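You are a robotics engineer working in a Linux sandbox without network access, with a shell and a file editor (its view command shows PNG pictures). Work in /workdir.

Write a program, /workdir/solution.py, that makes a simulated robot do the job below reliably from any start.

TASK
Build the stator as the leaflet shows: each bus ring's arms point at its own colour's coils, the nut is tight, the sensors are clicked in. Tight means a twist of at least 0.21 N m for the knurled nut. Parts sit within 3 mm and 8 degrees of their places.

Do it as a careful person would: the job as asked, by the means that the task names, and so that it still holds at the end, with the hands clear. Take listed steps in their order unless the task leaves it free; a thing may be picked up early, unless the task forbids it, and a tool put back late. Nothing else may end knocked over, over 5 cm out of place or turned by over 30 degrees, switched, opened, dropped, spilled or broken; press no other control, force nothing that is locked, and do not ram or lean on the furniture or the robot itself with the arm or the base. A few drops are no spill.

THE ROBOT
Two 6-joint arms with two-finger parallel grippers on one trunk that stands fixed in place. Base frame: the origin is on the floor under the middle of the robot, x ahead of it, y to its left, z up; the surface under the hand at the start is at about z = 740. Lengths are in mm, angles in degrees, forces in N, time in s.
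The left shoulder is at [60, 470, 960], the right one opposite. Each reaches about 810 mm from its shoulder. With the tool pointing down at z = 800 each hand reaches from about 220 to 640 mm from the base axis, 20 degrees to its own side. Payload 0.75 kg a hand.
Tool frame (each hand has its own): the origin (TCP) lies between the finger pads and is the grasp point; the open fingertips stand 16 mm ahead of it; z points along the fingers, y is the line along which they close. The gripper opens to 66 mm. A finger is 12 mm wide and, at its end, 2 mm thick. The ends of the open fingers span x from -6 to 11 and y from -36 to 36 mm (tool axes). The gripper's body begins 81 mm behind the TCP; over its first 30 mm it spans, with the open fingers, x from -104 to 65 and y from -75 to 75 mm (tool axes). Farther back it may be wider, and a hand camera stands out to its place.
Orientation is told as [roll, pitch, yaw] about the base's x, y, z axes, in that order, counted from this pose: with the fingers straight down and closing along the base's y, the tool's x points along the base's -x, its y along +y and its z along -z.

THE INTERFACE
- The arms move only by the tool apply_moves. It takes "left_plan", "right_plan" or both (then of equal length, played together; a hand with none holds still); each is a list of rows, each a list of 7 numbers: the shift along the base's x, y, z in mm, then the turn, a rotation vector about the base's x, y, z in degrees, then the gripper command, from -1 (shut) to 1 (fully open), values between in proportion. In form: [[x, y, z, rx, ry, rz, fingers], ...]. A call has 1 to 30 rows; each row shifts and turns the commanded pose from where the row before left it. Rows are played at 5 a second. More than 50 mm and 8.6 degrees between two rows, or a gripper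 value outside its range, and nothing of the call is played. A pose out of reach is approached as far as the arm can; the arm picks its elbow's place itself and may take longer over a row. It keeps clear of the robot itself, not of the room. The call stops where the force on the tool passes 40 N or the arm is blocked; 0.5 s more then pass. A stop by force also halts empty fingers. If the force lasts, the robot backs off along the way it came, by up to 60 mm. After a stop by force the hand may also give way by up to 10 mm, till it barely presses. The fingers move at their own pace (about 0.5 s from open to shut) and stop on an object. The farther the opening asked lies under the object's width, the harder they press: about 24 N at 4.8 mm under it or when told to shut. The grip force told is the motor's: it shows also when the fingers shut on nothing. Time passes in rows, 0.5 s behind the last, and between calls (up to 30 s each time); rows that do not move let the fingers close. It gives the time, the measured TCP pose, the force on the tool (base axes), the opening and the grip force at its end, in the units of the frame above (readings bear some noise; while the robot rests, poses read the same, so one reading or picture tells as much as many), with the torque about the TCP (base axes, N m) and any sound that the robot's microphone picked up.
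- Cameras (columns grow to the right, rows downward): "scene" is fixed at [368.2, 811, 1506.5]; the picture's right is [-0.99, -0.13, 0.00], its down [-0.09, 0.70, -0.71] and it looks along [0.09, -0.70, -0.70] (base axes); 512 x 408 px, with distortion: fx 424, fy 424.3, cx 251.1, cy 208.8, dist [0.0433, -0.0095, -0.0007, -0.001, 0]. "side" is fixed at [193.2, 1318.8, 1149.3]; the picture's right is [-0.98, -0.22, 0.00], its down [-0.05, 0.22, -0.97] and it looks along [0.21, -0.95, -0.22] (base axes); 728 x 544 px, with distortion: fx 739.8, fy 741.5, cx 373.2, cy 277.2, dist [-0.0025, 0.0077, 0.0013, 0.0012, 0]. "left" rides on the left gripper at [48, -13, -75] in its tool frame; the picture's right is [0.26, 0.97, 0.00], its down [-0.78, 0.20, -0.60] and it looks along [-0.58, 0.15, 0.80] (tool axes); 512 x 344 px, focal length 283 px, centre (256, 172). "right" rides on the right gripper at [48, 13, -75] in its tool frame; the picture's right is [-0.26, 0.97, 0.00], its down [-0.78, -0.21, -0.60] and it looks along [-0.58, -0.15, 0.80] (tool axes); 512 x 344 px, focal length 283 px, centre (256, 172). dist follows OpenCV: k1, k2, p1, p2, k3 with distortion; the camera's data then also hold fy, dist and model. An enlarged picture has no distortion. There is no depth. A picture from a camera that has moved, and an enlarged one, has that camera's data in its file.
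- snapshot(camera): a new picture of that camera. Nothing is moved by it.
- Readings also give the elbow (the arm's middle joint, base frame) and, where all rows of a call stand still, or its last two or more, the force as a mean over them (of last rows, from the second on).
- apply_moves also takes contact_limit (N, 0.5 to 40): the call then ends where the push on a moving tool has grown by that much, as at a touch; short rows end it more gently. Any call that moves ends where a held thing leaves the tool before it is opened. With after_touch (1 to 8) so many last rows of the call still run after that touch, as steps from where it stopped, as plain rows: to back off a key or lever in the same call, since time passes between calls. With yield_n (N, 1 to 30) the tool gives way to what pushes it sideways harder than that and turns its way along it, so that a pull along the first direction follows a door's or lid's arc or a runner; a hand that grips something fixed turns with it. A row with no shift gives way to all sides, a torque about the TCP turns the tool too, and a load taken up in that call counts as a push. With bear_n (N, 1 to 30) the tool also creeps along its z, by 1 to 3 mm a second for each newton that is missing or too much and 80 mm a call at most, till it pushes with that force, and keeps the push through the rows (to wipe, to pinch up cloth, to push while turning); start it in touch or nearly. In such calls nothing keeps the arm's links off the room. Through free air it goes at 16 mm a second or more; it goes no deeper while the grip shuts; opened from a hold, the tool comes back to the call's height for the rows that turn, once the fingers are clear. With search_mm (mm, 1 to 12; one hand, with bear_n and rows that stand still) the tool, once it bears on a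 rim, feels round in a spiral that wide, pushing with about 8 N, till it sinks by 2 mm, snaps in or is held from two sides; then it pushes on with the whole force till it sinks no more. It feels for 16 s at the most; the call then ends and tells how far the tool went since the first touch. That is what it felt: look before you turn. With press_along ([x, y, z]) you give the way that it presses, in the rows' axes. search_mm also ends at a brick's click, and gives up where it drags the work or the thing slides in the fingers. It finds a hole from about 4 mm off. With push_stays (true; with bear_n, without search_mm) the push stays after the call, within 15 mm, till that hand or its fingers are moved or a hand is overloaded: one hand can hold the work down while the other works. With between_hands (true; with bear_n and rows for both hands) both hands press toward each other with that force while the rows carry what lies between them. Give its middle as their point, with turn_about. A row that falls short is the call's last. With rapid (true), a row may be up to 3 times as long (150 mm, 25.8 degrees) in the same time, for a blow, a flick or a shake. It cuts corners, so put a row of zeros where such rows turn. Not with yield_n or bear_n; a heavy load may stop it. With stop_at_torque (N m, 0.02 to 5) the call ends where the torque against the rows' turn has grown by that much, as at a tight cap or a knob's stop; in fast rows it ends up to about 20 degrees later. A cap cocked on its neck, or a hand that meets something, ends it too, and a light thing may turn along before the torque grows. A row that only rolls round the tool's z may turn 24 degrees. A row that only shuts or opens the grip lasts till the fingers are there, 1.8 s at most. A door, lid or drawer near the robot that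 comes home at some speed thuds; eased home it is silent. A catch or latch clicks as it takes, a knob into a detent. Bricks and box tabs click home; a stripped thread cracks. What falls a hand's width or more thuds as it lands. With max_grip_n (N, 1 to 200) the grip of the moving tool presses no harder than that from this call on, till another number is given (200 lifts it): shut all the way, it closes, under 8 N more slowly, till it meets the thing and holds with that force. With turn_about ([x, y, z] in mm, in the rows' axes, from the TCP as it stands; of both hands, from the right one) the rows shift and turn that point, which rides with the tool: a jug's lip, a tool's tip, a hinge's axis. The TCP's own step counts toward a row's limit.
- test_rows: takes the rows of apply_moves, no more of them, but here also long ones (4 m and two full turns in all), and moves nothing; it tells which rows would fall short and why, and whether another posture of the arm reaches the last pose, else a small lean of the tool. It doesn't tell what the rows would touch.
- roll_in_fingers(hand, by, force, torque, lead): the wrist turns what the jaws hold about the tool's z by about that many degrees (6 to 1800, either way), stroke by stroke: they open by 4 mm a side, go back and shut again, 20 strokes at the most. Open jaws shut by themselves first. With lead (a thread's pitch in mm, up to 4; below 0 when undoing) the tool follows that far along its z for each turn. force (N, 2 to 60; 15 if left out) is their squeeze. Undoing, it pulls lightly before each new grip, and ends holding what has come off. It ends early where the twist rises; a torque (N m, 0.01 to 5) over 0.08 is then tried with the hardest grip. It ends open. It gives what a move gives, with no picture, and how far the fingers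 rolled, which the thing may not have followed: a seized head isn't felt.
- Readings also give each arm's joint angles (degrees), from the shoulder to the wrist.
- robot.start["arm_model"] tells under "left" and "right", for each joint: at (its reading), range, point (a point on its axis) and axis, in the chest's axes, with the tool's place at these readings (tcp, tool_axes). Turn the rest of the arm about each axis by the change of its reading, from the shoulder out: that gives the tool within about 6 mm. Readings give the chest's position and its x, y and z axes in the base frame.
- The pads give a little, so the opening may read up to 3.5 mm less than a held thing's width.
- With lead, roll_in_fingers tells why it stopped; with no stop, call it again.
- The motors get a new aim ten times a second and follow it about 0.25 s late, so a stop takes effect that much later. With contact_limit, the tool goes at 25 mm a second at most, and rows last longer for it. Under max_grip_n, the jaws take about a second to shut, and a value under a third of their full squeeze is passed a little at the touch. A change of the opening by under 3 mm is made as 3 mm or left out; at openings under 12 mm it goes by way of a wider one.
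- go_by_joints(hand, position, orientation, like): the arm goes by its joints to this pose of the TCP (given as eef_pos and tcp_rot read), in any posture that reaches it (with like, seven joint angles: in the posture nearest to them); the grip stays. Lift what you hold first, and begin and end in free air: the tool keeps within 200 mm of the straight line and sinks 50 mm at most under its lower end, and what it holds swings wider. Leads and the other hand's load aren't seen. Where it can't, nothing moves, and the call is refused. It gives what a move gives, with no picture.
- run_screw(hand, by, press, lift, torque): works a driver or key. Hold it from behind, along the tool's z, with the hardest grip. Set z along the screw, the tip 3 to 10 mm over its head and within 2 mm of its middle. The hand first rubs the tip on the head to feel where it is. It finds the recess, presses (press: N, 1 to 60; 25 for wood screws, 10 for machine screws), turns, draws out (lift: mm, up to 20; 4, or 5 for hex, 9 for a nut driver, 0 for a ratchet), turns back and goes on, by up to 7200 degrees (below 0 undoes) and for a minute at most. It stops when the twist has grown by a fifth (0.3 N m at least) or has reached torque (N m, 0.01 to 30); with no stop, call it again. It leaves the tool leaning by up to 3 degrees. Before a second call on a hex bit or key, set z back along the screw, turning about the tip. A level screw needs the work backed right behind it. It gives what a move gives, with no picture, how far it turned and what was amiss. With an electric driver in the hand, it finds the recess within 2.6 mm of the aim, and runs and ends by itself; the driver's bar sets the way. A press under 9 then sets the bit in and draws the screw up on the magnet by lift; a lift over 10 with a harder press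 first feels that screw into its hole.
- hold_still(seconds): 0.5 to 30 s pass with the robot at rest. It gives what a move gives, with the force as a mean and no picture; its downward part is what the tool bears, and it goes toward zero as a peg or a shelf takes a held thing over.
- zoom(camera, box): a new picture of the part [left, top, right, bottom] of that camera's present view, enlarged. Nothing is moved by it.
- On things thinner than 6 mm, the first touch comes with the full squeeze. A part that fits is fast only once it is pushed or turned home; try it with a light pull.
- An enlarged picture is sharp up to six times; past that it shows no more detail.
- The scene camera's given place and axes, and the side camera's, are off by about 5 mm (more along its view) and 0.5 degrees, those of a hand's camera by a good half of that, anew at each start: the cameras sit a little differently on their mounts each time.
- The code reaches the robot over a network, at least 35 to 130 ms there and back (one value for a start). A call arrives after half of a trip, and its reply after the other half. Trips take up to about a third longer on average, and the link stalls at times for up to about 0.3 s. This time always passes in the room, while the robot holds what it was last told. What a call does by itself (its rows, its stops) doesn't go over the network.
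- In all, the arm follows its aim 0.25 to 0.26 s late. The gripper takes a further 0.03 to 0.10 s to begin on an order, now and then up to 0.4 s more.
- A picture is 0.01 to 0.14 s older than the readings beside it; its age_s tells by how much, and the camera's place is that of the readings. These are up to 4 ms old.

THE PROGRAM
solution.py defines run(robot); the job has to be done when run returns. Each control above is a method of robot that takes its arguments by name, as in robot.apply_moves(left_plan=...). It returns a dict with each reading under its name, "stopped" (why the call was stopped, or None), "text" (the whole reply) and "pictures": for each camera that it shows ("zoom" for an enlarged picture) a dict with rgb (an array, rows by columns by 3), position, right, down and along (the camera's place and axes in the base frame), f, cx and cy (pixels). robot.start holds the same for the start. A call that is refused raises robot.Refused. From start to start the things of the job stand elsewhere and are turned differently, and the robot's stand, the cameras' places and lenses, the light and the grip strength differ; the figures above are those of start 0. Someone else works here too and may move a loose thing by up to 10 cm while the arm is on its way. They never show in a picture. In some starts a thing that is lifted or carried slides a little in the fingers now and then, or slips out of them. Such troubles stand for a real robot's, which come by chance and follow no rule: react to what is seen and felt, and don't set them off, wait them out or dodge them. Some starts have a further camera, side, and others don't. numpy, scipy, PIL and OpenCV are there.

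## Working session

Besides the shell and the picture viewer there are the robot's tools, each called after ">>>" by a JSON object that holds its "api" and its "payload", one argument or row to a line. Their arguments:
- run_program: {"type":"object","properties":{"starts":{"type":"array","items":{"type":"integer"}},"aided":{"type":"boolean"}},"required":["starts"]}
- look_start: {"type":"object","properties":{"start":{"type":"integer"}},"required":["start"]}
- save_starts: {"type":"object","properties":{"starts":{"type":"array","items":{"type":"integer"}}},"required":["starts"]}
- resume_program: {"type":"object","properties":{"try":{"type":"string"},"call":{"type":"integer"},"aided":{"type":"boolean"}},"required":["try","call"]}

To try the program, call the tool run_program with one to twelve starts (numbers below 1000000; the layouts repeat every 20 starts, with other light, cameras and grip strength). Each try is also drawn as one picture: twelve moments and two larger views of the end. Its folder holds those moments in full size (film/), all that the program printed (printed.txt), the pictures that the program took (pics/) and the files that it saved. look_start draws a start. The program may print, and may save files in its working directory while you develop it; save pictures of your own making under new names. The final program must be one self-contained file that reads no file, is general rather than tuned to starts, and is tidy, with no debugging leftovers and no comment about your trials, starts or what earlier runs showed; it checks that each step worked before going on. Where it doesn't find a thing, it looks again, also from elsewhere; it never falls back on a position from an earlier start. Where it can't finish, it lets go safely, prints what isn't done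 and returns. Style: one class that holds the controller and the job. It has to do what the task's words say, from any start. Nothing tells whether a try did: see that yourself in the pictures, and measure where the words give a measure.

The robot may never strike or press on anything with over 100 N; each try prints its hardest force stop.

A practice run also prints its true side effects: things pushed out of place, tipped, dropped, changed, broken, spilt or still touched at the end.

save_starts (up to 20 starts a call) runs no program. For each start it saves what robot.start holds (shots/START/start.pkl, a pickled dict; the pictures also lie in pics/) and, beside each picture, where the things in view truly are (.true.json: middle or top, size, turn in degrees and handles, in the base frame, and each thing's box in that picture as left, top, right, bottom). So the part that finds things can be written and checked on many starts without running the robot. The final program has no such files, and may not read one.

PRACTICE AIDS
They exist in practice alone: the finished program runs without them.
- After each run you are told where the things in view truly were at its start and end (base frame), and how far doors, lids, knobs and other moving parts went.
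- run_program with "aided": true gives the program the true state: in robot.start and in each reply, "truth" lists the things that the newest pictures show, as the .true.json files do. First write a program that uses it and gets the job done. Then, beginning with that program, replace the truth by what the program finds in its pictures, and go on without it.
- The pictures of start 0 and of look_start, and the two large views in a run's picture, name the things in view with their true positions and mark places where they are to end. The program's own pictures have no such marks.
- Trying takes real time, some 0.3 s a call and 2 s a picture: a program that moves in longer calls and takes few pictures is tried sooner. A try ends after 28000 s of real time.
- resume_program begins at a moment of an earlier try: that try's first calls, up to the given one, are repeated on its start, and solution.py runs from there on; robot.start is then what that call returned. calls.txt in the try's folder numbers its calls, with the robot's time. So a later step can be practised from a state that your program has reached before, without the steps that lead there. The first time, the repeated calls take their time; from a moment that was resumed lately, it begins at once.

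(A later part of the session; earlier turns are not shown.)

View /workdir/tmp/v.png

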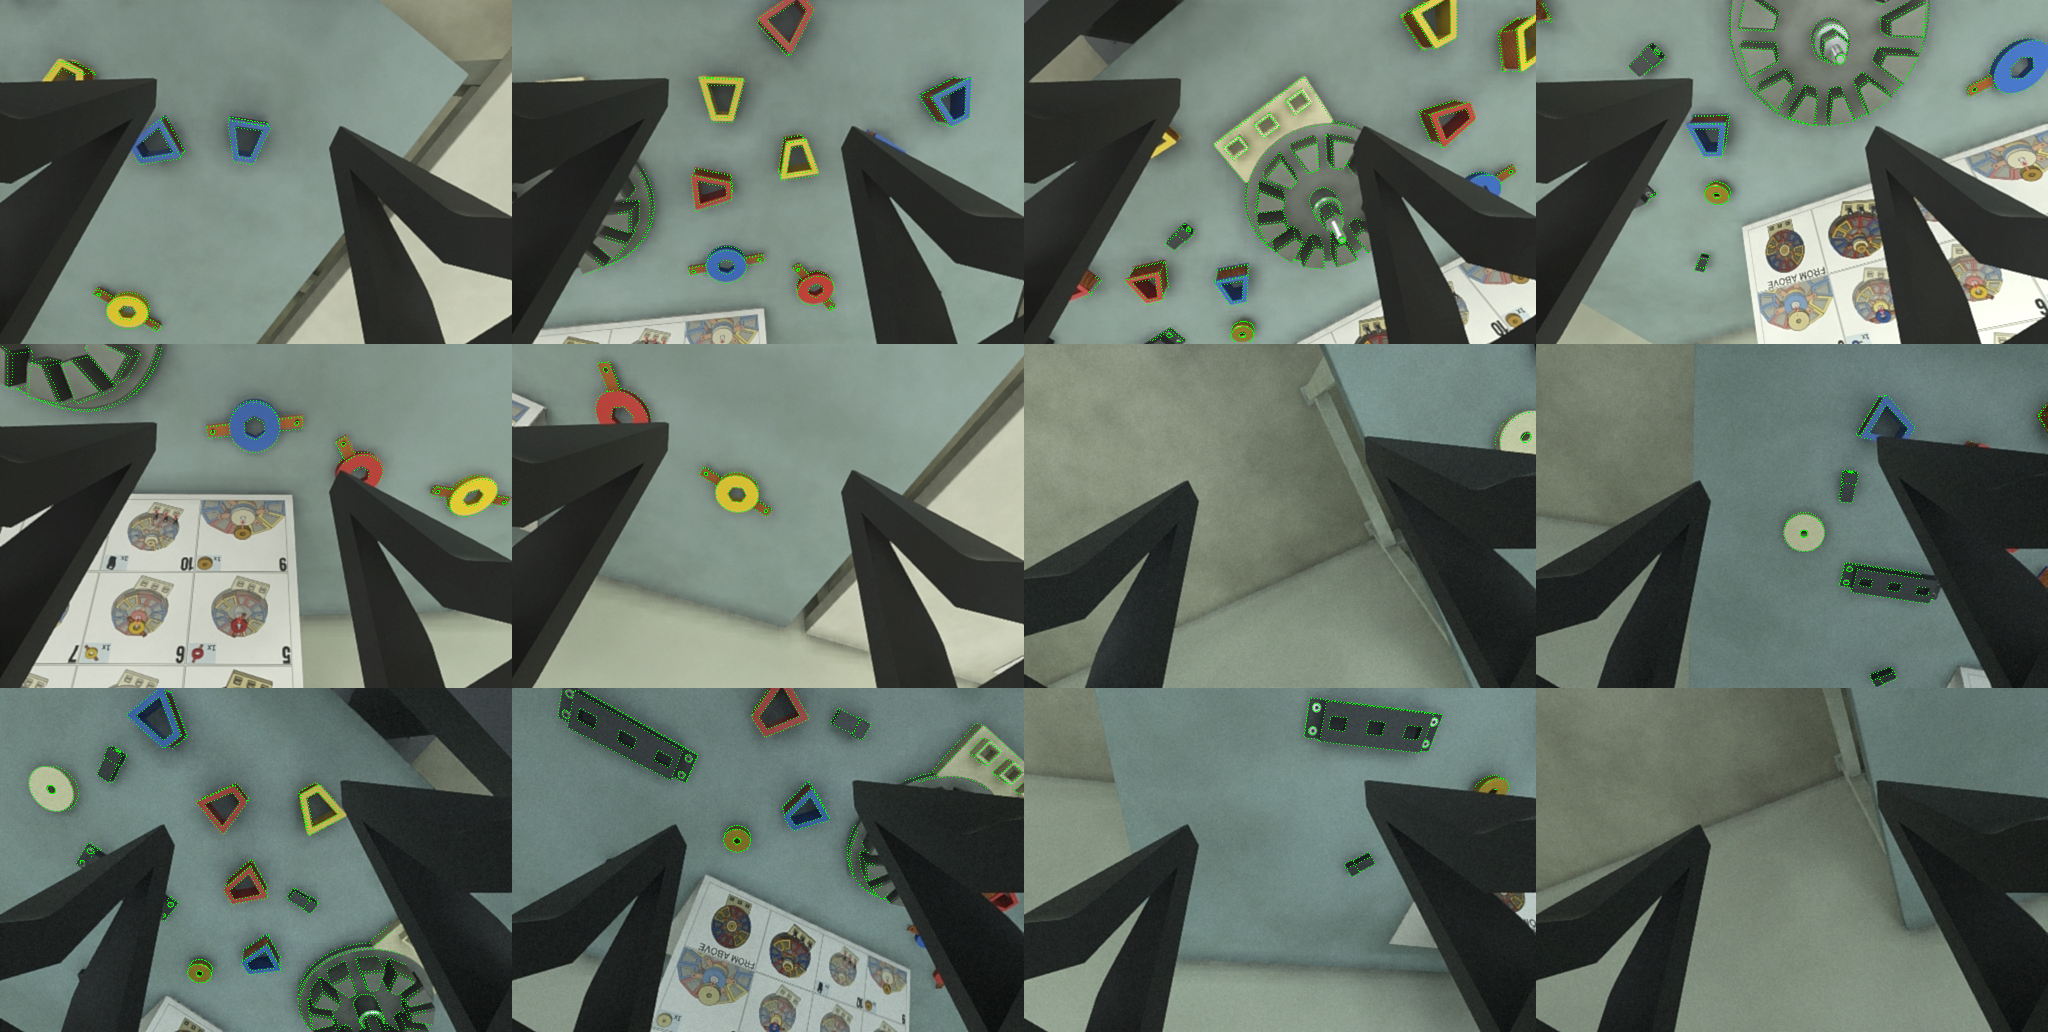

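```bash
cd /workdir && ls -la . dev tmp runs && cat build.py && cat dev/vis.py
```

```text
.:
total 60
drwxr-xr-x  8 agent agent  4096 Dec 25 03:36 .
drwxr-xr-x 22 root  root   4096 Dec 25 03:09 ..
-rw-r--r--  1 agent agent   246 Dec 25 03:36 build.py
drwxr-xr-x  2 agent agent  4096 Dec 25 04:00 dev
drwxr-xr-x  2 agent agent  4096 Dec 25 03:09 pics
drwxr-xr-x 22 agent agent  4096 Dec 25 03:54 runs
drwxr-xr-x 22 agent agent  4096 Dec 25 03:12 shots
-rw-r--r--  1 agent agent 23101 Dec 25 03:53 solution.py
drwxr-xr-x  3 agent agent  4096 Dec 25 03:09 start0
drwxr-xr-x  2 agent agent  4096 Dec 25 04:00 tmp

dev:
total 100
drwxr-xr-x 2 agent agent  4096 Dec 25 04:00 .
drwxr-xr-x 8 agent agent  4096 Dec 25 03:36 ..
-rw-r--r-- 1 agent agent  2143 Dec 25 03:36 arm.py
-rw-r--r-- 1 agent agent  2283 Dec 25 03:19 base0.py
-rw-r--r-- 1 agent agent 14414 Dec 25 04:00 cls_see.py
-rw-r--r-- 1 agent agent  4140 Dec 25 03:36 ctl0.py
-rw-r--r-- 1 agent agent  2031 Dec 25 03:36 exp1.py
-rw-r--r-- 1 agent agent  1556 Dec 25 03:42 exp2.py
-rw-r--r-- 1 agent agent   985 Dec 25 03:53 exp3.py
-rw-r--r-- 1 agent agent  1103 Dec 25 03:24 kin.py
-rw-r--r-- 1 agent agent  4630 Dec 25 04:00 models.py
-rw-r--r-- 1 agent agent  1892 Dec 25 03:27 partsp.py
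-rw-r--r-- 1 agent agent  2305 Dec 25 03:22 pfit.py
-rw-r--r-- 1 agent agent  3056 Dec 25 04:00 see.py
-rw-r--r-- 1 agent agent  1422 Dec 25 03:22 statorp.py
-rw-r--r-- 1 agent agent  1256 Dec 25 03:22 util.py
-rw-r--r-- 1 agent agent 13339 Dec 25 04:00 vis.py

runs:
total 88
drwxr-xr-x 22 agent agent 4096 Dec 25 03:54 .
drwxr-xr-x  8 agent agent 4096 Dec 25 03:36 ..
drwxr-xr-x  4 agent agent 4096 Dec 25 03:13 002_start0
drwxr-xr-x  4 agent agent 4096 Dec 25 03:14 003_start0
drwxr-xr-x  3 agent agent 4096 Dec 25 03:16 004_start15
drwxr-xr-x  4 agent agent 4096 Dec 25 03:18 005_start1
drwxr-xr-x  4 agent agent 4096 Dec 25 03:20 006_start1
drwxr-xr-x  4 agent agent 4096 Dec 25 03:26 007_start12
drwxr-xr-x  4 agent agent 4096 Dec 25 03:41 008_start1
drwxr-xr-x  4 agent agent 4096 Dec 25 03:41 008_start10
drwxr-xr-x  4 agent agent 4096 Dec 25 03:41 008_start15
drwxr-xr-x  4 agent agent 4096 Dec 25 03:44 009_start1
drwxr-xr-x  4 agent agent 4096 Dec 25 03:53 010_start0
drwxr-xr-x  4 agent agent 4096 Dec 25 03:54 010_start1
drwxr-xr-x  4 agent agent 4096 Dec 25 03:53 010_start2
drwxr-xr-x  4 agent agent 4096 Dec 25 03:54 010_start3
drwxr-xr-x  4 agent agent 4096 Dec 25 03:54 010_start4
drwxr-xr-x  4 agent agent 4096 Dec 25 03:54 010_start5
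drwxr-xr-x  4 agent agent 4096 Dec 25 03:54 010_start6
drwxr-xr-x  4 agent agent 4096 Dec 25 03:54 010_start7
drwxr-xr-x  4 agent agent 4096 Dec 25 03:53 010_start8
drwxr-xr-x  4 agent agent 4096 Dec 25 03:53 010_start9

tmp:
total 25016
drwxr-xr-x 2 agent agent    4096 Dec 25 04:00 .
drwxr-xr-x 8 agent agent    4096 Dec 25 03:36 ..
-rw-r--r-- 1 agent agent    1164 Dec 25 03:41 a1.py
-rw-r--r-- 1 agent agent     593 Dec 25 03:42 a2.py
-rw-r--r-- 1 agent agent     398 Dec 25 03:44 a3.py
-rw-r--r-- 1 agent agent    1898 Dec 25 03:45 a4.py
-rw-r--r-- 1 agent agent    2163 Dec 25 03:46 a5.py
-rw-r--r-- 1 agent agent    2612 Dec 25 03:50 a6.py
-rw-r--r-- 1 agent agent    1825 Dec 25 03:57 b1.py
-rw-r--r-- 1 agent agent    1741 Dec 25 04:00 c1.py
-rw-r--r-- 1 agent agent  210857 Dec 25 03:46 cal1.pkl
-rw-r--r-- 1 agent agent  217414 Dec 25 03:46 cal10.pkl
-rw-r--r-- 1 agent agent  221095 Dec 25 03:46 cal15.pkl
-rw-r--r-- 1 agent agent     934 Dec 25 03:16 lay.py
-rw-r--r-- 1 agent agent 3648497 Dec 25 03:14 leaf.png
-rw-r--r-- 1 agent agent     843 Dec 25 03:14 leaf.py
-rw-r--r-- 1 agent agent 3593984 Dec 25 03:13 m0.png
-rw-r--r-- 1 agent agent 2445033 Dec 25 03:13 m1.png
-rw-r--r-- 1 agent agent     663 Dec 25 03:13 mont.py
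-rw-r--r-- 1 agent agent     825 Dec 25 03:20 mt.py
-rw-r--r-- 1 agent agent    2291 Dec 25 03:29 o.txt
-rw-r--r-- 1 agent agent    9449 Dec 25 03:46 o1.txt
-rw-r--r-- 1 agent agent    9355 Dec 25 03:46 o10.txt
-rw-r--r-- 1 agent agent    9358 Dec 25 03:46 o15.txt
-rw-r--r-- 1 agent agent  824979 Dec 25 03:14 parts.png
-rw-r--r-- 1 agent agent     824 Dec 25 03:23 sp.pkl
-rw-r--r-- 1 agent agent     527 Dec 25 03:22 t1.py
-rw-r--r-- 1 agent agent    1152 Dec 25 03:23 t2.py
-rw-r--r-- 1 agent agent     514 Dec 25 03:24 t3.py
-rw-r--r-- 1 agent agent    2425 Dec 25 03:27 t4.py
-rw-r--r-- 1 agent agent    1722 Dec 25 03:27 t5.py
-rw-r--r-- 1 agent agent    1531 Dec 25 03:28 t6.py
-rw-r--r-- 1 agent agent    1296 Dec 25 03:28 t7.py
-rw-r--r-- 1 agent agent    2345 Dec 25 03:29 t8.py
-rw-r--r-- 1 agent agent     655 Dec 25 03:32 t9.py
-rw-r--r-- 1 agent agent     824 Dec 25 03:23 top.py
-rw-r--r-- 1 agent agent 2904732 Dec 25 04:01 v.png
-rw-r--r-- 1 agent agent 2810941 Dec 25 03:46 v1.png
-rw-r--r-- 1 agent agent 3463591 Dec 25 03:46 v10.png
-rw-r--r-- 1 agent agent 2794466 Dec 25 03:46 v15.png
-rw-r--r-- 1 agent agent 2312645 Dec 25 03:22 v2.png
import sys
parts=[]
for f in sys.argv[1:]:
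    lines=[l for l in open('dev/'+f+'.py').read().split('\n') if not l.rstrip().endswith('# dev')]
    parts.append('\n'.join(lines).strip('\n'))
open('solution.py','w').write('\n\n\n'.join(parts)+'\n')
from types import SimpleNamespace

import cv2
import numpy as np
from scipy.spatial.transform import Rotation

PAINTS = ("other", "mat", "red", "yellow", "blue", "copper", "pale", "dark")
SLIDE_LIMIT = 80


def rot(vector):
    return cv2.Rodrigues(np.radians(np.asarray(vector, float)))[0]


def rotvec(matrix):
    return np.degrees(Rotation.from_matrix(matrix[:3, :3]).as_rotvec())


def pose(position=(0, 0, 0), turn=(0, 0, 0)):
    """A 4 x 4 pose from a position and a rotation vector or matrix."""
    result = np.eye(4)
    result[:3, :3] = turn if np.ndim(turn) == 2 else rot(turn)
    result[:3, 3] = position
    return result


def flat(x, y, z, yaw=0.0):
    return pose((x, y, z), (0, 0, yaw))


def inv(frame):
    return pose(-frame[:3, :3].T @ frame[:3, 3], frame[:3, :3].T)


def carry(frame, points):
    return np.asarray(points, float) @ frame[:3, :3].T + frame[:3, 3]


def unit(vectors):
    vectors = np.asarray(vectors, float)
    return vectors / np.maximum(np.linalg.norm(vectors, axis=-1, keepdims=True), 1e-12)


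def wrap(angle, period=360.0):
    return (angle + period / 2) % period - period / 2


def yaw_of(frame):
    return float(np.degrees(np.arctan2(frame[1, 0], frame[0, 0])))


def ngon(radius, sides=36, phase=0.0):
    angles = np.radians(phase + np.arange(sides) * 360.0 / sides)
    return radius * np.c_[np.cos(angles), np.sin(angles)]


def rect(x0, x1, y0, y1):
    return np.array([[x0, y0], [x1, y0], [x1, y1], [x0, y1]], float)


def inset(polygon, by):
    """A convex, counter-clockwise polygon with every side moved inward."""
    along = unit(np.roll(polygon, -1, 0) - polygon)
    inward = np.c_[-along[:, 1], along[:, 0]]
    before = np.roll(inward, 1, 0)
    return polygon + by * (inward + before) / (1 + (inward * before).sum(1, keepdims=True))


def loft(*rings, skip=(), solid=True):
    """A convex body through (polygon, height) rings, as (edges, [planes]).

    An edge is a row of: start, end, both face normals, and whether it shows only as an outline.
    """
    points = [np.c_[polygon, np.full(len(polygon), float(z))] for polygon, z in rings]
    count = len(points[0])
    up = np.tile([0.0, 0.0, 1.0], (count, 1))
    sides = [unit(np.cross(np.roll(a, -1, 0) - a, b - a)) for a, b in zip(points, points[1:])]
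    faces = [-up] + sides + [up]
    edges = [np.c_[ring, np.roll(ring, -1, 0), faces[i], faces[i + 1], np.zeros(count)]
             for i, ring in enumerate(points) if i not in skip]
    edges += [np.c_[a, b, side, np.roll(side, 1, 0), np.full(count, count > 8)]
              for a, b, side in zip(points, points[1:], sides) if b[0, 2] - a[0, 2] > 4.4]
    stride = max(count // 12, 1)
    planes = [np.c_[side, (side * ring).sum(1)][::stride] for side, ring in zip(sides, points)]
    if stride > 1:
        planes = [plane - [0, 0, 0, 0.035] * plane for plane in planes]
    planes += [[[0, 0, -1, -rings[0][1]], [0, 0, 1, rings[-1][1]]]]
    return np.vstack(edges), [np.vstack(planes)] if solid else []


def rim(polygon, z, closed=True):
    """The edge of a hole or of a mark in a top face."""
    ring = np.c_[polygon, np.full(len(polygon), float(z))]
    up = np.tile([0.0, 0.0, 1.0], (len(ring), 1))
    edges = np.c_[ring, np.roll(ring, -1, 0), up, up, np.zeros(len(ring))]
    return edges if closed else edges[:-1], []


def moved(frame, shape):
    edges, solids = shape
    turn = frame[:3, :3]
    edges = np.c_[carry(frame, edges[:, 0:3]), carry(frame, edges[:, 3:6]),
                  edges[:, 6:9] @ turn.T, edges[:, 9:12] @ turn.T, edges[:, 12]]
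    return edges, [np.c_[s[:, :3] @ turn.T, s[:, 3] + s[:, :3] @ turn.T @ frame[:3, 3]] for s in solids]


def join(*shapes):
    return np.vstack([edges for edges, _ in shapes]), [s for _, solids in shapes for s in solids]


def hidden(points, eye, solids):
    """Which points have one of the convex solids between them and the eye."""
    result = np.zeros(len(points), bool)
    rays = eye - points
    start = points + 0.6 * unit(rays)
    for planes in solids:
        gap = planes[:, 3] - 0.1 - start @ planes[:, :3].T
        rate = rays @ planes[:, :3].T
        at = gap / np.where(np.abs(rate) < 1e-9, 1e-9, rate)
        enter = np.where(rate <= -1e-9, at, 0).max(1)
        leave = np.where(rate > -1e-9, at, 1).min(1)
        result |= np.maximum(enter, 0) < np.minimum(leave, 1)
    return result


def make_view(picture):
    """A picture without distortion, with its lens and its camera's pose as read."""
    f, cx, cy = picture["f"], picture["cx"], picture["cy"]
    rgb = picture["rgb"]
    if np.any(picture.get("dist", 0)):
        lens = np.array([[f, 0, cx], [0, picture.get("fy", f), cy], [0, 0, 1]])
        rgb = cv2.undistort(rgb, lens, np.asarray(picture["dist"], float), None,
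                            np.array([[f, 0, cx], [0, f, cy], [0, 0, 1]]))
    axes = Rotation.from_matrix(np.array([picture[k] for k in ("right", "down", "along")]).T).as_matrix()
    return {"rgb": rgb, "image": cv2.GaussianBlur(rgb.astype(np.float32), (0, 0), 0.6), "f": f,
            "centre": np.array([cx, cy]) - 0.5, "pose": pose(picture["position"], axes),
            "free": np.ones(rgb.shape[:2], np.uint8)}


def project(view, points):
    points = np.asarray(points, float)
    return view["centre"] + view["f"] * points[..., :2] / np.maximum(points[..., 2:], 1.0)


def lookup(image, pixels):
    pixels = pixels.astype(np.float32)
    if pixels.ndim == 2:
        return lookup(image, pixels[:, None])[:, 0]
    return cv2.remap(image, pixels[..., 0], pixels[..., 1], cv2.INTER_LINEAR, borderMode=cv2.BORDER_REPLICATE)


def is_free(view, pixels):
    height, width = view["free"].shape
    u, v = np.round(pixels[..., 0]).astype(int), np.round(pixels[..., 1]).astype(int)
    inside = (u > 1) & (v > 1) & (u < width - 2) & (v < height - 2)
    return inside & (view["free"][v.clip(0, height - 1), u.clip(0, width - 1)] > 0)


def edge_points(view, shape, frame, blockers=(), spacing=4.0):
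    """Visible points on a shape's edges and their directions, in the shape's frame."""
    edges, solids = shape
    eye = inv(frame)[:3, 3]
    sight = unit(eye - edges[:, :3])
    first, second = (sight * edges[:, 6:9]).sum(1), (sight * edges[:, 9:12]).sum(1)
    edges = edges[np.where(edges[:, 12] > 0, first * second < 0, np.maximum(first, second) > 0.03)]
    ends = [project(view, carry(frame, edges[:, k:k + 3])) for k in (0, 3)]
    counts = np.clip(np.round(np.linalg.norm(ends[1] - ends[0], axis=1) / spacing), 1, 60).astype(int)
    which = np.repeat(np.arange(len(edges)), counts)
    share = (np.arange(len(which)) - np.repeat(np.cumsum(counts) - counts, counts) + 0.5) / counts[which]
    run = (edges[:, 3:6] - edges[:, :3])[which]
    points = edges[which, :3] + run * share[:, None]
    seen = carry(frame, points)
    keep = is_free(view, project(view, seen)) & (seen[:, 2] > 15)
    keep[keep] = ~hidden(points[keep], eye, solids) & ~hidden(seen[keep], np.zeros(3), blockers)
    return points[keep], unit(run[keep])


def edge_normals(view, frame, points, along):
    pixels = project(view, carry(frame, points))
    tangent = unit(project(view, carry(frame, points + 0.1 * along)) - pixels)
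    return pixels, np.c_[-tangent[:, 1], tangent[:, 0]]


def edge_peaks(view, pixels, normals, reach):
    """Along each normal: where the picture's edges lie, and how clear they are (0 to 1)."""
    steps = np.arange(-reach - 2, reach + 3, dtype=float)
    line = pixels[:, None] + steps[None, :, None] * normals[:, None]
    tangent = np.c_[-normals[:, 1], normals[:, 0]][:, None]
    colours = sum(lookup(view["image"], line + k * tangent) for k in (-1.2, 0, 1.2)) / 3
    slope = np.linalg.norm(colours[:, 2:] - colours[:, :-2], axis=2)
    left, middle, right = slope[:, :-2], slope[:, 1:-1], slope[:, 2:]
    peak = (middle >= left) & (middle > right) & is_free(view, line[:, 2:-2])
    places = steps[2:-2] + np.where(peak, 0.5 * (left - right) / np.minimum(left - 2 * middle + right, -1e-6), 0)
    return places, peak * middle ** 2 / (middle ** 2 + 14.0 ** 2)


def pixel_rates(view, frame, points, normals):
    """How far edge points move along their normals per mm and per degree of the shape's own motion."""
    seen = carry(frame, points)
    scale = view["f"] / seen[:, 2:]
    pull = np.c_[normals, -(normals * seen[:, :2]).sum(1, keepdims=True) / seen[:, 2:]] * scale @ frame[:3, :3]
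    return np.c_[pull, np.radians(np.cross(points, pull))]


def offset(start, end):
    """The shift and the turn, in start's own axes, that lead from one pose to another."""
    step = inv(start) @ end
    return np.r_[step[:3, 3], rotvec(step)]


def fit_edges(view, shape, frame, spread, blockers=(), widths=(4, 3, 2, 1.4, 1, 0.7, 0.7), anchor=None):
    """Refines a shape's pose in the camera frame. spread is the prior's covariance about anchor."""
    anchor = frame if anchor is None else anchor
    prior = np.linalg.inv(spread if np.ndim(spread) == 2 else np.diag(np.square(spread, dtype=float)))
    result = {"pose": frame, "match": 0.0, "count": 0, "info": np.zeros((6, 6))}
    for index, width in enumerate(widths):
        if index % 3 == 0:
            points, along = edge_points(view, shape, frame, blockers)
            if len(points) < 8:
                return result
        pixels, normals = edge_normals(view, frame, points, along)
        places, clear = edge_peaks(view, pixels, normals, int(np.ceil(3 * width)))
        rates = pixel_rates(view, frame, points, normals)
        step, away = np.zeros(6), offset(anchor, frame)
        for _ in range(3):
            votes = clear * np.exp(-0.5 * ((places - (rates @ step)[:, None]) / width) ** 2)
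            total = votes.sum(1)
            target = (votes * places).sum(1) / (total + 1e-9)
            weight = total / (total + 0.25) / max(width, 1.0) ** 2
            info = rates.T @ (rates * weight[:, None])
            step = np.linalg.solve(info + prior, rates.T @ (weight * target) - prior @ away)
        frame = frame @ pose(step[:3], step[3:])
    return {"pose": frame, "match": float(votes.max(1).mean()), "count": len(points), "info": info}


def edge_layers(image, free):
    """Two pictures that tell how clear the edges are and which way they run."""
    du, dv = (cv2.Sobel(image, cv2.CV_32F, *k, scale=0.25) for k in ((1, 0), (0, 1)))
    uu, vv, uv = (du * du).sum(2), (dv * dv).sum(2), (du * dv).sum(2)
    damp = free / (uu + vv + 20.0 ** 2)
    return [cv2.GaussianBlur(k * damp, (0, 0), 1.2) for k in (uu - vv, 2 * uv)]


def slide_search(view, shape, frame, reach, blockers=()):
    """The score and the pose, turned about the camera by up to reach pixels, at which edges meet best."""
    points, along = edge_points(view, shape, frame, blockers, spacing=3.0)
    if len(points) < 8:
        return 0.0, frame
    pixels, normals = edge_normals(view, frame, points, along)
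    if "layers" not in view:
        view["layers"] = [np.pad(layer, SLIDE_LIMIT) for layer in edge_layers(view["image"], view["free"])]
    reach = int(np.clip(reach, 1, SLIDE_LIMIT))
    weights = (normals[:, 0] ** 2 - normals[:, 1] ** 2, 2 * normals[:, 0] * normals[:, 1])
    cells = np.round(pixels).astype(int) + SLIDE_LIMIT
    low, high = cells.min(0), cells.max(0) + 1
    score = 0
    for layer, weight in zip(view["layers"], weights):
        pattern = np.zeros((high - low)[::-1], np.float32)
        np.add.at(pattern, tuple((cells - low)[:, ::-1].T), weight)
        window = layer[low[1] - reach:high[1] + reach, low[0] - reach:high[0] + reach]
        score = score + cv2.matchTemplate(window, pattern, cv2.TM_CCORR)
    _, best, _, peak = cv2.minMaxLoc(score)
    middle = np.median(pixels, 0) - view["centre"]
    before, after = unit(np.r_[middle, view["f"]]), unit(np.r_[middle + peak - reach, view["f"]])
    return best / (len(points) + 10), pose(turn=np.degrees(np.cross(before, after))) @ frame


def silhouette(view, points, margin=0.0):
    """The mask of the convex hull of these camera-frame points, grown by margin pixels."""
    mask = np.zeros(view["free"].shape, np.uint8)
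    hull = cv2.convexHull(np.round(8 * project(view, points).clip(-3000, 3000)).astype(np.int32))
    cv2.fillConvexPoly(mask, hull, 1, shift=3)
    if margin:
        cv2.polylines(mask, [hull], True, 1, int(2 * margin), shift=3)
    return mask > 0


def paint(view, mat):
    """Sorts the pixels by colour, taking the bench mat's colour as neutral."""
    ratio = np.log((cv2.GaussianBlur(view["image"], (0, 0), 0.8) + 4) / (mat + 4))
    red, blue, light = ratio[..., 0] - ratio[..., 1], ratio[..., 2] - ratio[..., 1], ratio.max(2)
    tests = {"blue": (blue > 0.25) & (red < 0.05), "red": (red > 0.4) & (blue > -0.4 * red),
             "yellow": (blue < -0.3) & (red < -0.55 * blue), "copper": red > 0.28, "dark": light < -0.42,
             "mat": (np.abs(red) < 0.06) & (np.abs(blue) < 0.07) & (light < 0.32), "pale": light > 0.2}
    return np.select(list(tests.values()), [PAINTS.index(name) for name in tests], PAINTS.index("other"))


def on_level(view, camera, pixels, height):
    """Where the rays through these pixels come down to a height."""
    rays = np.concatenate([(pixels - view["centre"]) / view["f"], np.ones_like(pixels[..., :1])], -1) @ camera[:3, :3].T
    return camera[:3, 3] + rays * (height - camera[2, 3]) / np.minimum(rays[..., 2:], -1e-3)
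```

```bash
cd /workdir && cat dev/models.py dev/arm.py
```

```text
from vis import *  # dev

TABLE = 740.0
DOWN = np.diag([-1.0, 1.0, -1.0])
COIL_RADIUS, DISC_TOP, TOOTH_TOP, BOSS_TOP, HEX_TOP, STUD_TOP = 63.5, 12.0, 40.0, 41.2, 67.7, 96.0
SOCKET_RADIUS, SOCKET_PITCH, SOCKET_TOP = 112.0, 40.0, 22.2


def trapezoid(x0, x1, half0, half1):
    return np.array([[x0, -half0], [x1, -half1], [x1, half1], [x0, half0]], float)


def prism(polygon, z0, z1, **options):
    return loft((polygon, z0), (polygon, z1), **options)


def stator_shape():
    """The back iron, standing on z = 0, with its sensor tab along +x."""
    tooth, post = trapezoid(48.6, 78.35, 6.0, 14.0), ngon(11.55, 6, 30)
    tooth = loft((tooth, DISC_TOP), (tooth, 37.0), (inset(tooth, 1.45), TOOTH_TOP))
    tab = prism(rect(72, 127.8, -59.8, 59.8), 0, 11.0)
    parts = [moved(flat(0, 0, 0, 15 + 30 * k), tooth) for k in range(12)]
    parts += [loft((ngon(92, 72), 2), (ngon(92, 72), 10.1), (ngon(90, 72), DISC_TOP)),
              loft((ngon(15.9), DISC_TOP), (ngon(15.9), 39.0), (ngon(14), BOSS_TOP)),
              loft((post, BOSS_TOP), (post, 64.5), (inset(post, 1.4), HEX_TOP)),
              loft((ngon(3.95, 24), HEX_TOP), (ngon(3.95, 24), STUD_TOP - 1), (ngon(3, 24), STUD_TOP), skip=(0, 1)),
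              (tab[0][np.maximum(tab[0][:, 0], tab[0][:, 3]) > 100], tab[1])]
    socket = join(prism(rect(-8.3, 8.3, -10.3, 10.3), 11.5, SOCKET_TOP), rim(rect(-6.3, 6.3, -8.3, 8.3), SOCKET_TOP))
    return join(*parts, *[moved(flat(SOCKET_RADIUS, k * SOCKET_PITCH, 0), socket) for k in (-1, 0, 1)])


def ring_shape():
    arm = join(prism(rect(25, 50, -6, 6), 3.25, 5.7), rim(ngon(2.3, 12) + [44, 0], 5.7))
    return join(prism(ngon(26, 48), 0, 9), rim(ngon(11.85, 6, 30), 9), arm, moved(flat(0, 0, 0, 180), arm))


def holder_shape():
    pockets = [rim(rect(k - 7.7, k + 7.7, -5.7, 5.7), 13.5) for k in (-36, 0, 36)]
    screws = [rim(ngon(3.7, 16) + [x, y], 4) for x in (-57, 57) for y in (-10, 10)]
    return join(prism(rect(-50, 50, -17, 17), 3, 13.5, skip=(0,)), prism(rect(-64, 64, -17, 17), 0, 3),
                *pockets, *screws)


COIL_OUTLINE, COIL_HOLE = trapezoid(-21, 21, 10.7, 22), trapezoid(-15.4, 15.4, 6.3, 14.55)
SHAPES = {
    "stator": stator_shape(),
    "coil": join(prism(COIL_OUTLINE, 22, 24), prism(COIL_OUTLINE, 0, 2), rim(COIL_HOLE, 24),
                 prism(inset(COIL_OUTLINE, 1), 2, 22, skip=(0, 1))),
    "ring": ring_shape(),
    "washer": join(prism(ngon(24, 48), 0, 8.1), rim(ngon(4.5, 24), 8.1)),
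    "nut": join(prism(ngon(16.05, 48), 5, 14), prism(ngon(10), 0, 5, skip=(1,)), rim(ngon(4.5, 24), 14)),
    "sensor": join(prism(rect(-5, 5, -7, 7), 0, 22), prism(rect(-5.7, 5.7, -7.9, 7.9), 22, 33.9),
                   rim(ngon(2.9, 16), 33.9)),
    "holder": holder_shape(),
}

UPRIGHT = np.eye(4)
RESTS = {
    "coil": [UPRIGHT],
    "nut": [UPRIGHT],
    "sensor": [UPRIGHT, pose((0, 0, 5.6), (0, 88, 0)) @ pose((0, 0, -17)),
               pose((0, 0, 7.7), rot((0, 87.7, 0)) @ rot((0, 0, 90))) @ pose((0, 0, -17))],
}
CORNERS = {kind: np.unique(edges[:, :3].round(1), axis=0) for kind, (edges, _) in SHAPES.items()}
CORES = dict(CORNERS, ring=CORNERS["ring"][np.hypot(*CORNERS["ring"][:, :2].T) < 27])
PERIODS = {"stator": 360, "coil": 360, "ring": 180, "washer": 15, "nut": 15, "sensor": 180, "holder": 180}
LOOKS = {"coil": (("red", "yellow", "blue"), 150, 2600), "ring": (("red", "yellow", "blue"), 700, 3200),
         "washer": (("pale",), 600, 2800), "nut": (("yellow", "pale"), 250, 1500),
         "sensor": (("dark",), 110, 1500), "holder": (("dark",), 1500, 8500)}

TIP = pose((2.9, 0, 17.8))


def finger_outline(opening):
    """The edges of both fingertips that stand against the background, about the middle between the tips."""
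    rows = []
    for side in (-1, 1):
        inner = side * (opening / 2 + 0.4)
        near, far = np.array([5.2, inner, 0]), np.array([-5.2, inner, 0])
        outer = near + [0, side * 0.45, 0]
        rows += [np.r_[near, far], np.r_[far, far + [-2.9, 0, -20]],
                 np.r_[outer + [0.4, side * 0.8, -2], outer + [4.3, side * 7.8, -20]]]
    return np.c_[rows, np.tile([1.0, 0, 0, 1, 0, 0, 0], (6, 1))], []


def finger_hulls(opening):
    """Corner points of convex pieces that cover both fingers."""
    blade = [[5.2, 0, 0], [-5.2, 0, 0], [5.2, 0.9, 0], [-5.2, 0.9, 0],
             [17.2, 0, -55], [-13.4, 0, -55], [17.2, 22.4, -55], [-13.4, 22.4, -55], [-16, 0, -75], [-16, 22, -75]]
    root = [[x, y, z] for x, z in ((15, -55), (22.5, -62), (24, -70), (10, -80), (-14, -78)) for y in (2, 27)]
    return [(np.array(piece) + [0, opening / 2, 0]) * [1, side, 1] for piece in (blade, root) for side in (-1, 1)]
from models import *  # dev

HANDS = ("left", "right")
JOINT_AXES = np.eye(3)[[2, 1, 1, 2, 1, 2]]
JOINT_LOW, JOINT_HIGH = np.array([-120, -60, 18, -110, 12, -170]), np.array([120, 79, 150, 110, 122, 170])


def arm_geometry(model, chest):
    """The shoulder's place, and the length of the link behind each joint."""
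    points = np.array([model["point"][k] for k in (1, 3, 5)] + [model["tcp"]])
    upper, fore, hand = np.linalg.norm(np.diff(points, axis=0), axis=1)
    return points[0] + chest, (0, upper, fore, 0, 0, hand)


def joint_frames(arm, joints):
    """The pose of each joint, then that of the tool."""
    frame, frames = pose(arm[0]), []
    for axis, angle, length in zip(JOINT_AXES, joints, arm[1]):
        frames.append(frame @ pose(turn=axis * angle))
        frame = frames[-1] @ pose((0, 0, length))
    return frames + [frame]


def forward(arm, joints):
    return joint_frames(arm, joints)[-1]


def inverse(arm, tool):
    """The elbow-up joint angles for a tool pose; out of reach, those of the stretched arm."""
    _, upper, fore, _, _, hand = arm[1]
    x, y, z = tool[:3, 3] - hand * tool[:3, 2] - arm[0]
    elbow = np.arccos(np.clip((x * x + y * y + z * z - upper ** 2 - fore ** 2) / (2 * upper * fore), -1, 1))
    shoulder = np.arctan2(np.hypot(x, y), z) - np.arctan2(fore * np.sin(elbow), upper + fore * np.cos(elbow))
    first = np.degrees([np.arctan2(y, x), shoulder, elbow])
    rest = (rot((0, 0, first[0])) @ rot((0, first[1] + first[2], 0))).T @ tool[:3, :3]
    return np.r_[first, np.degrees([np.arctan2(rest[1, 2], rest[0, 2]), np.arccos(np.clip(rest[2, 2], -1, 1)),
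                                    np.arctan2(rest[2, 1], -rest[2, 0])])]


def within_limits(joints, margin=0.0):
    return bool(np.all((joints >= JOINT_LOW + margin) & (joints <= JOINT_HIGH - margin)))


def tool_pose(position, yaw, pitch=0.0):
    """Fingers down at this yaw; a positive pitch leans them away from the camera's side."""
    return pose(position, rot((0, 0, yaw)) @ rot((0, -pitch, 0)) @ DOWN)


def row_between(start, end):
    return np.r_[end[:3, 3] - start[:3, 3], rotvec(end[:3, :3] @ start[:3, :3].T)]
```

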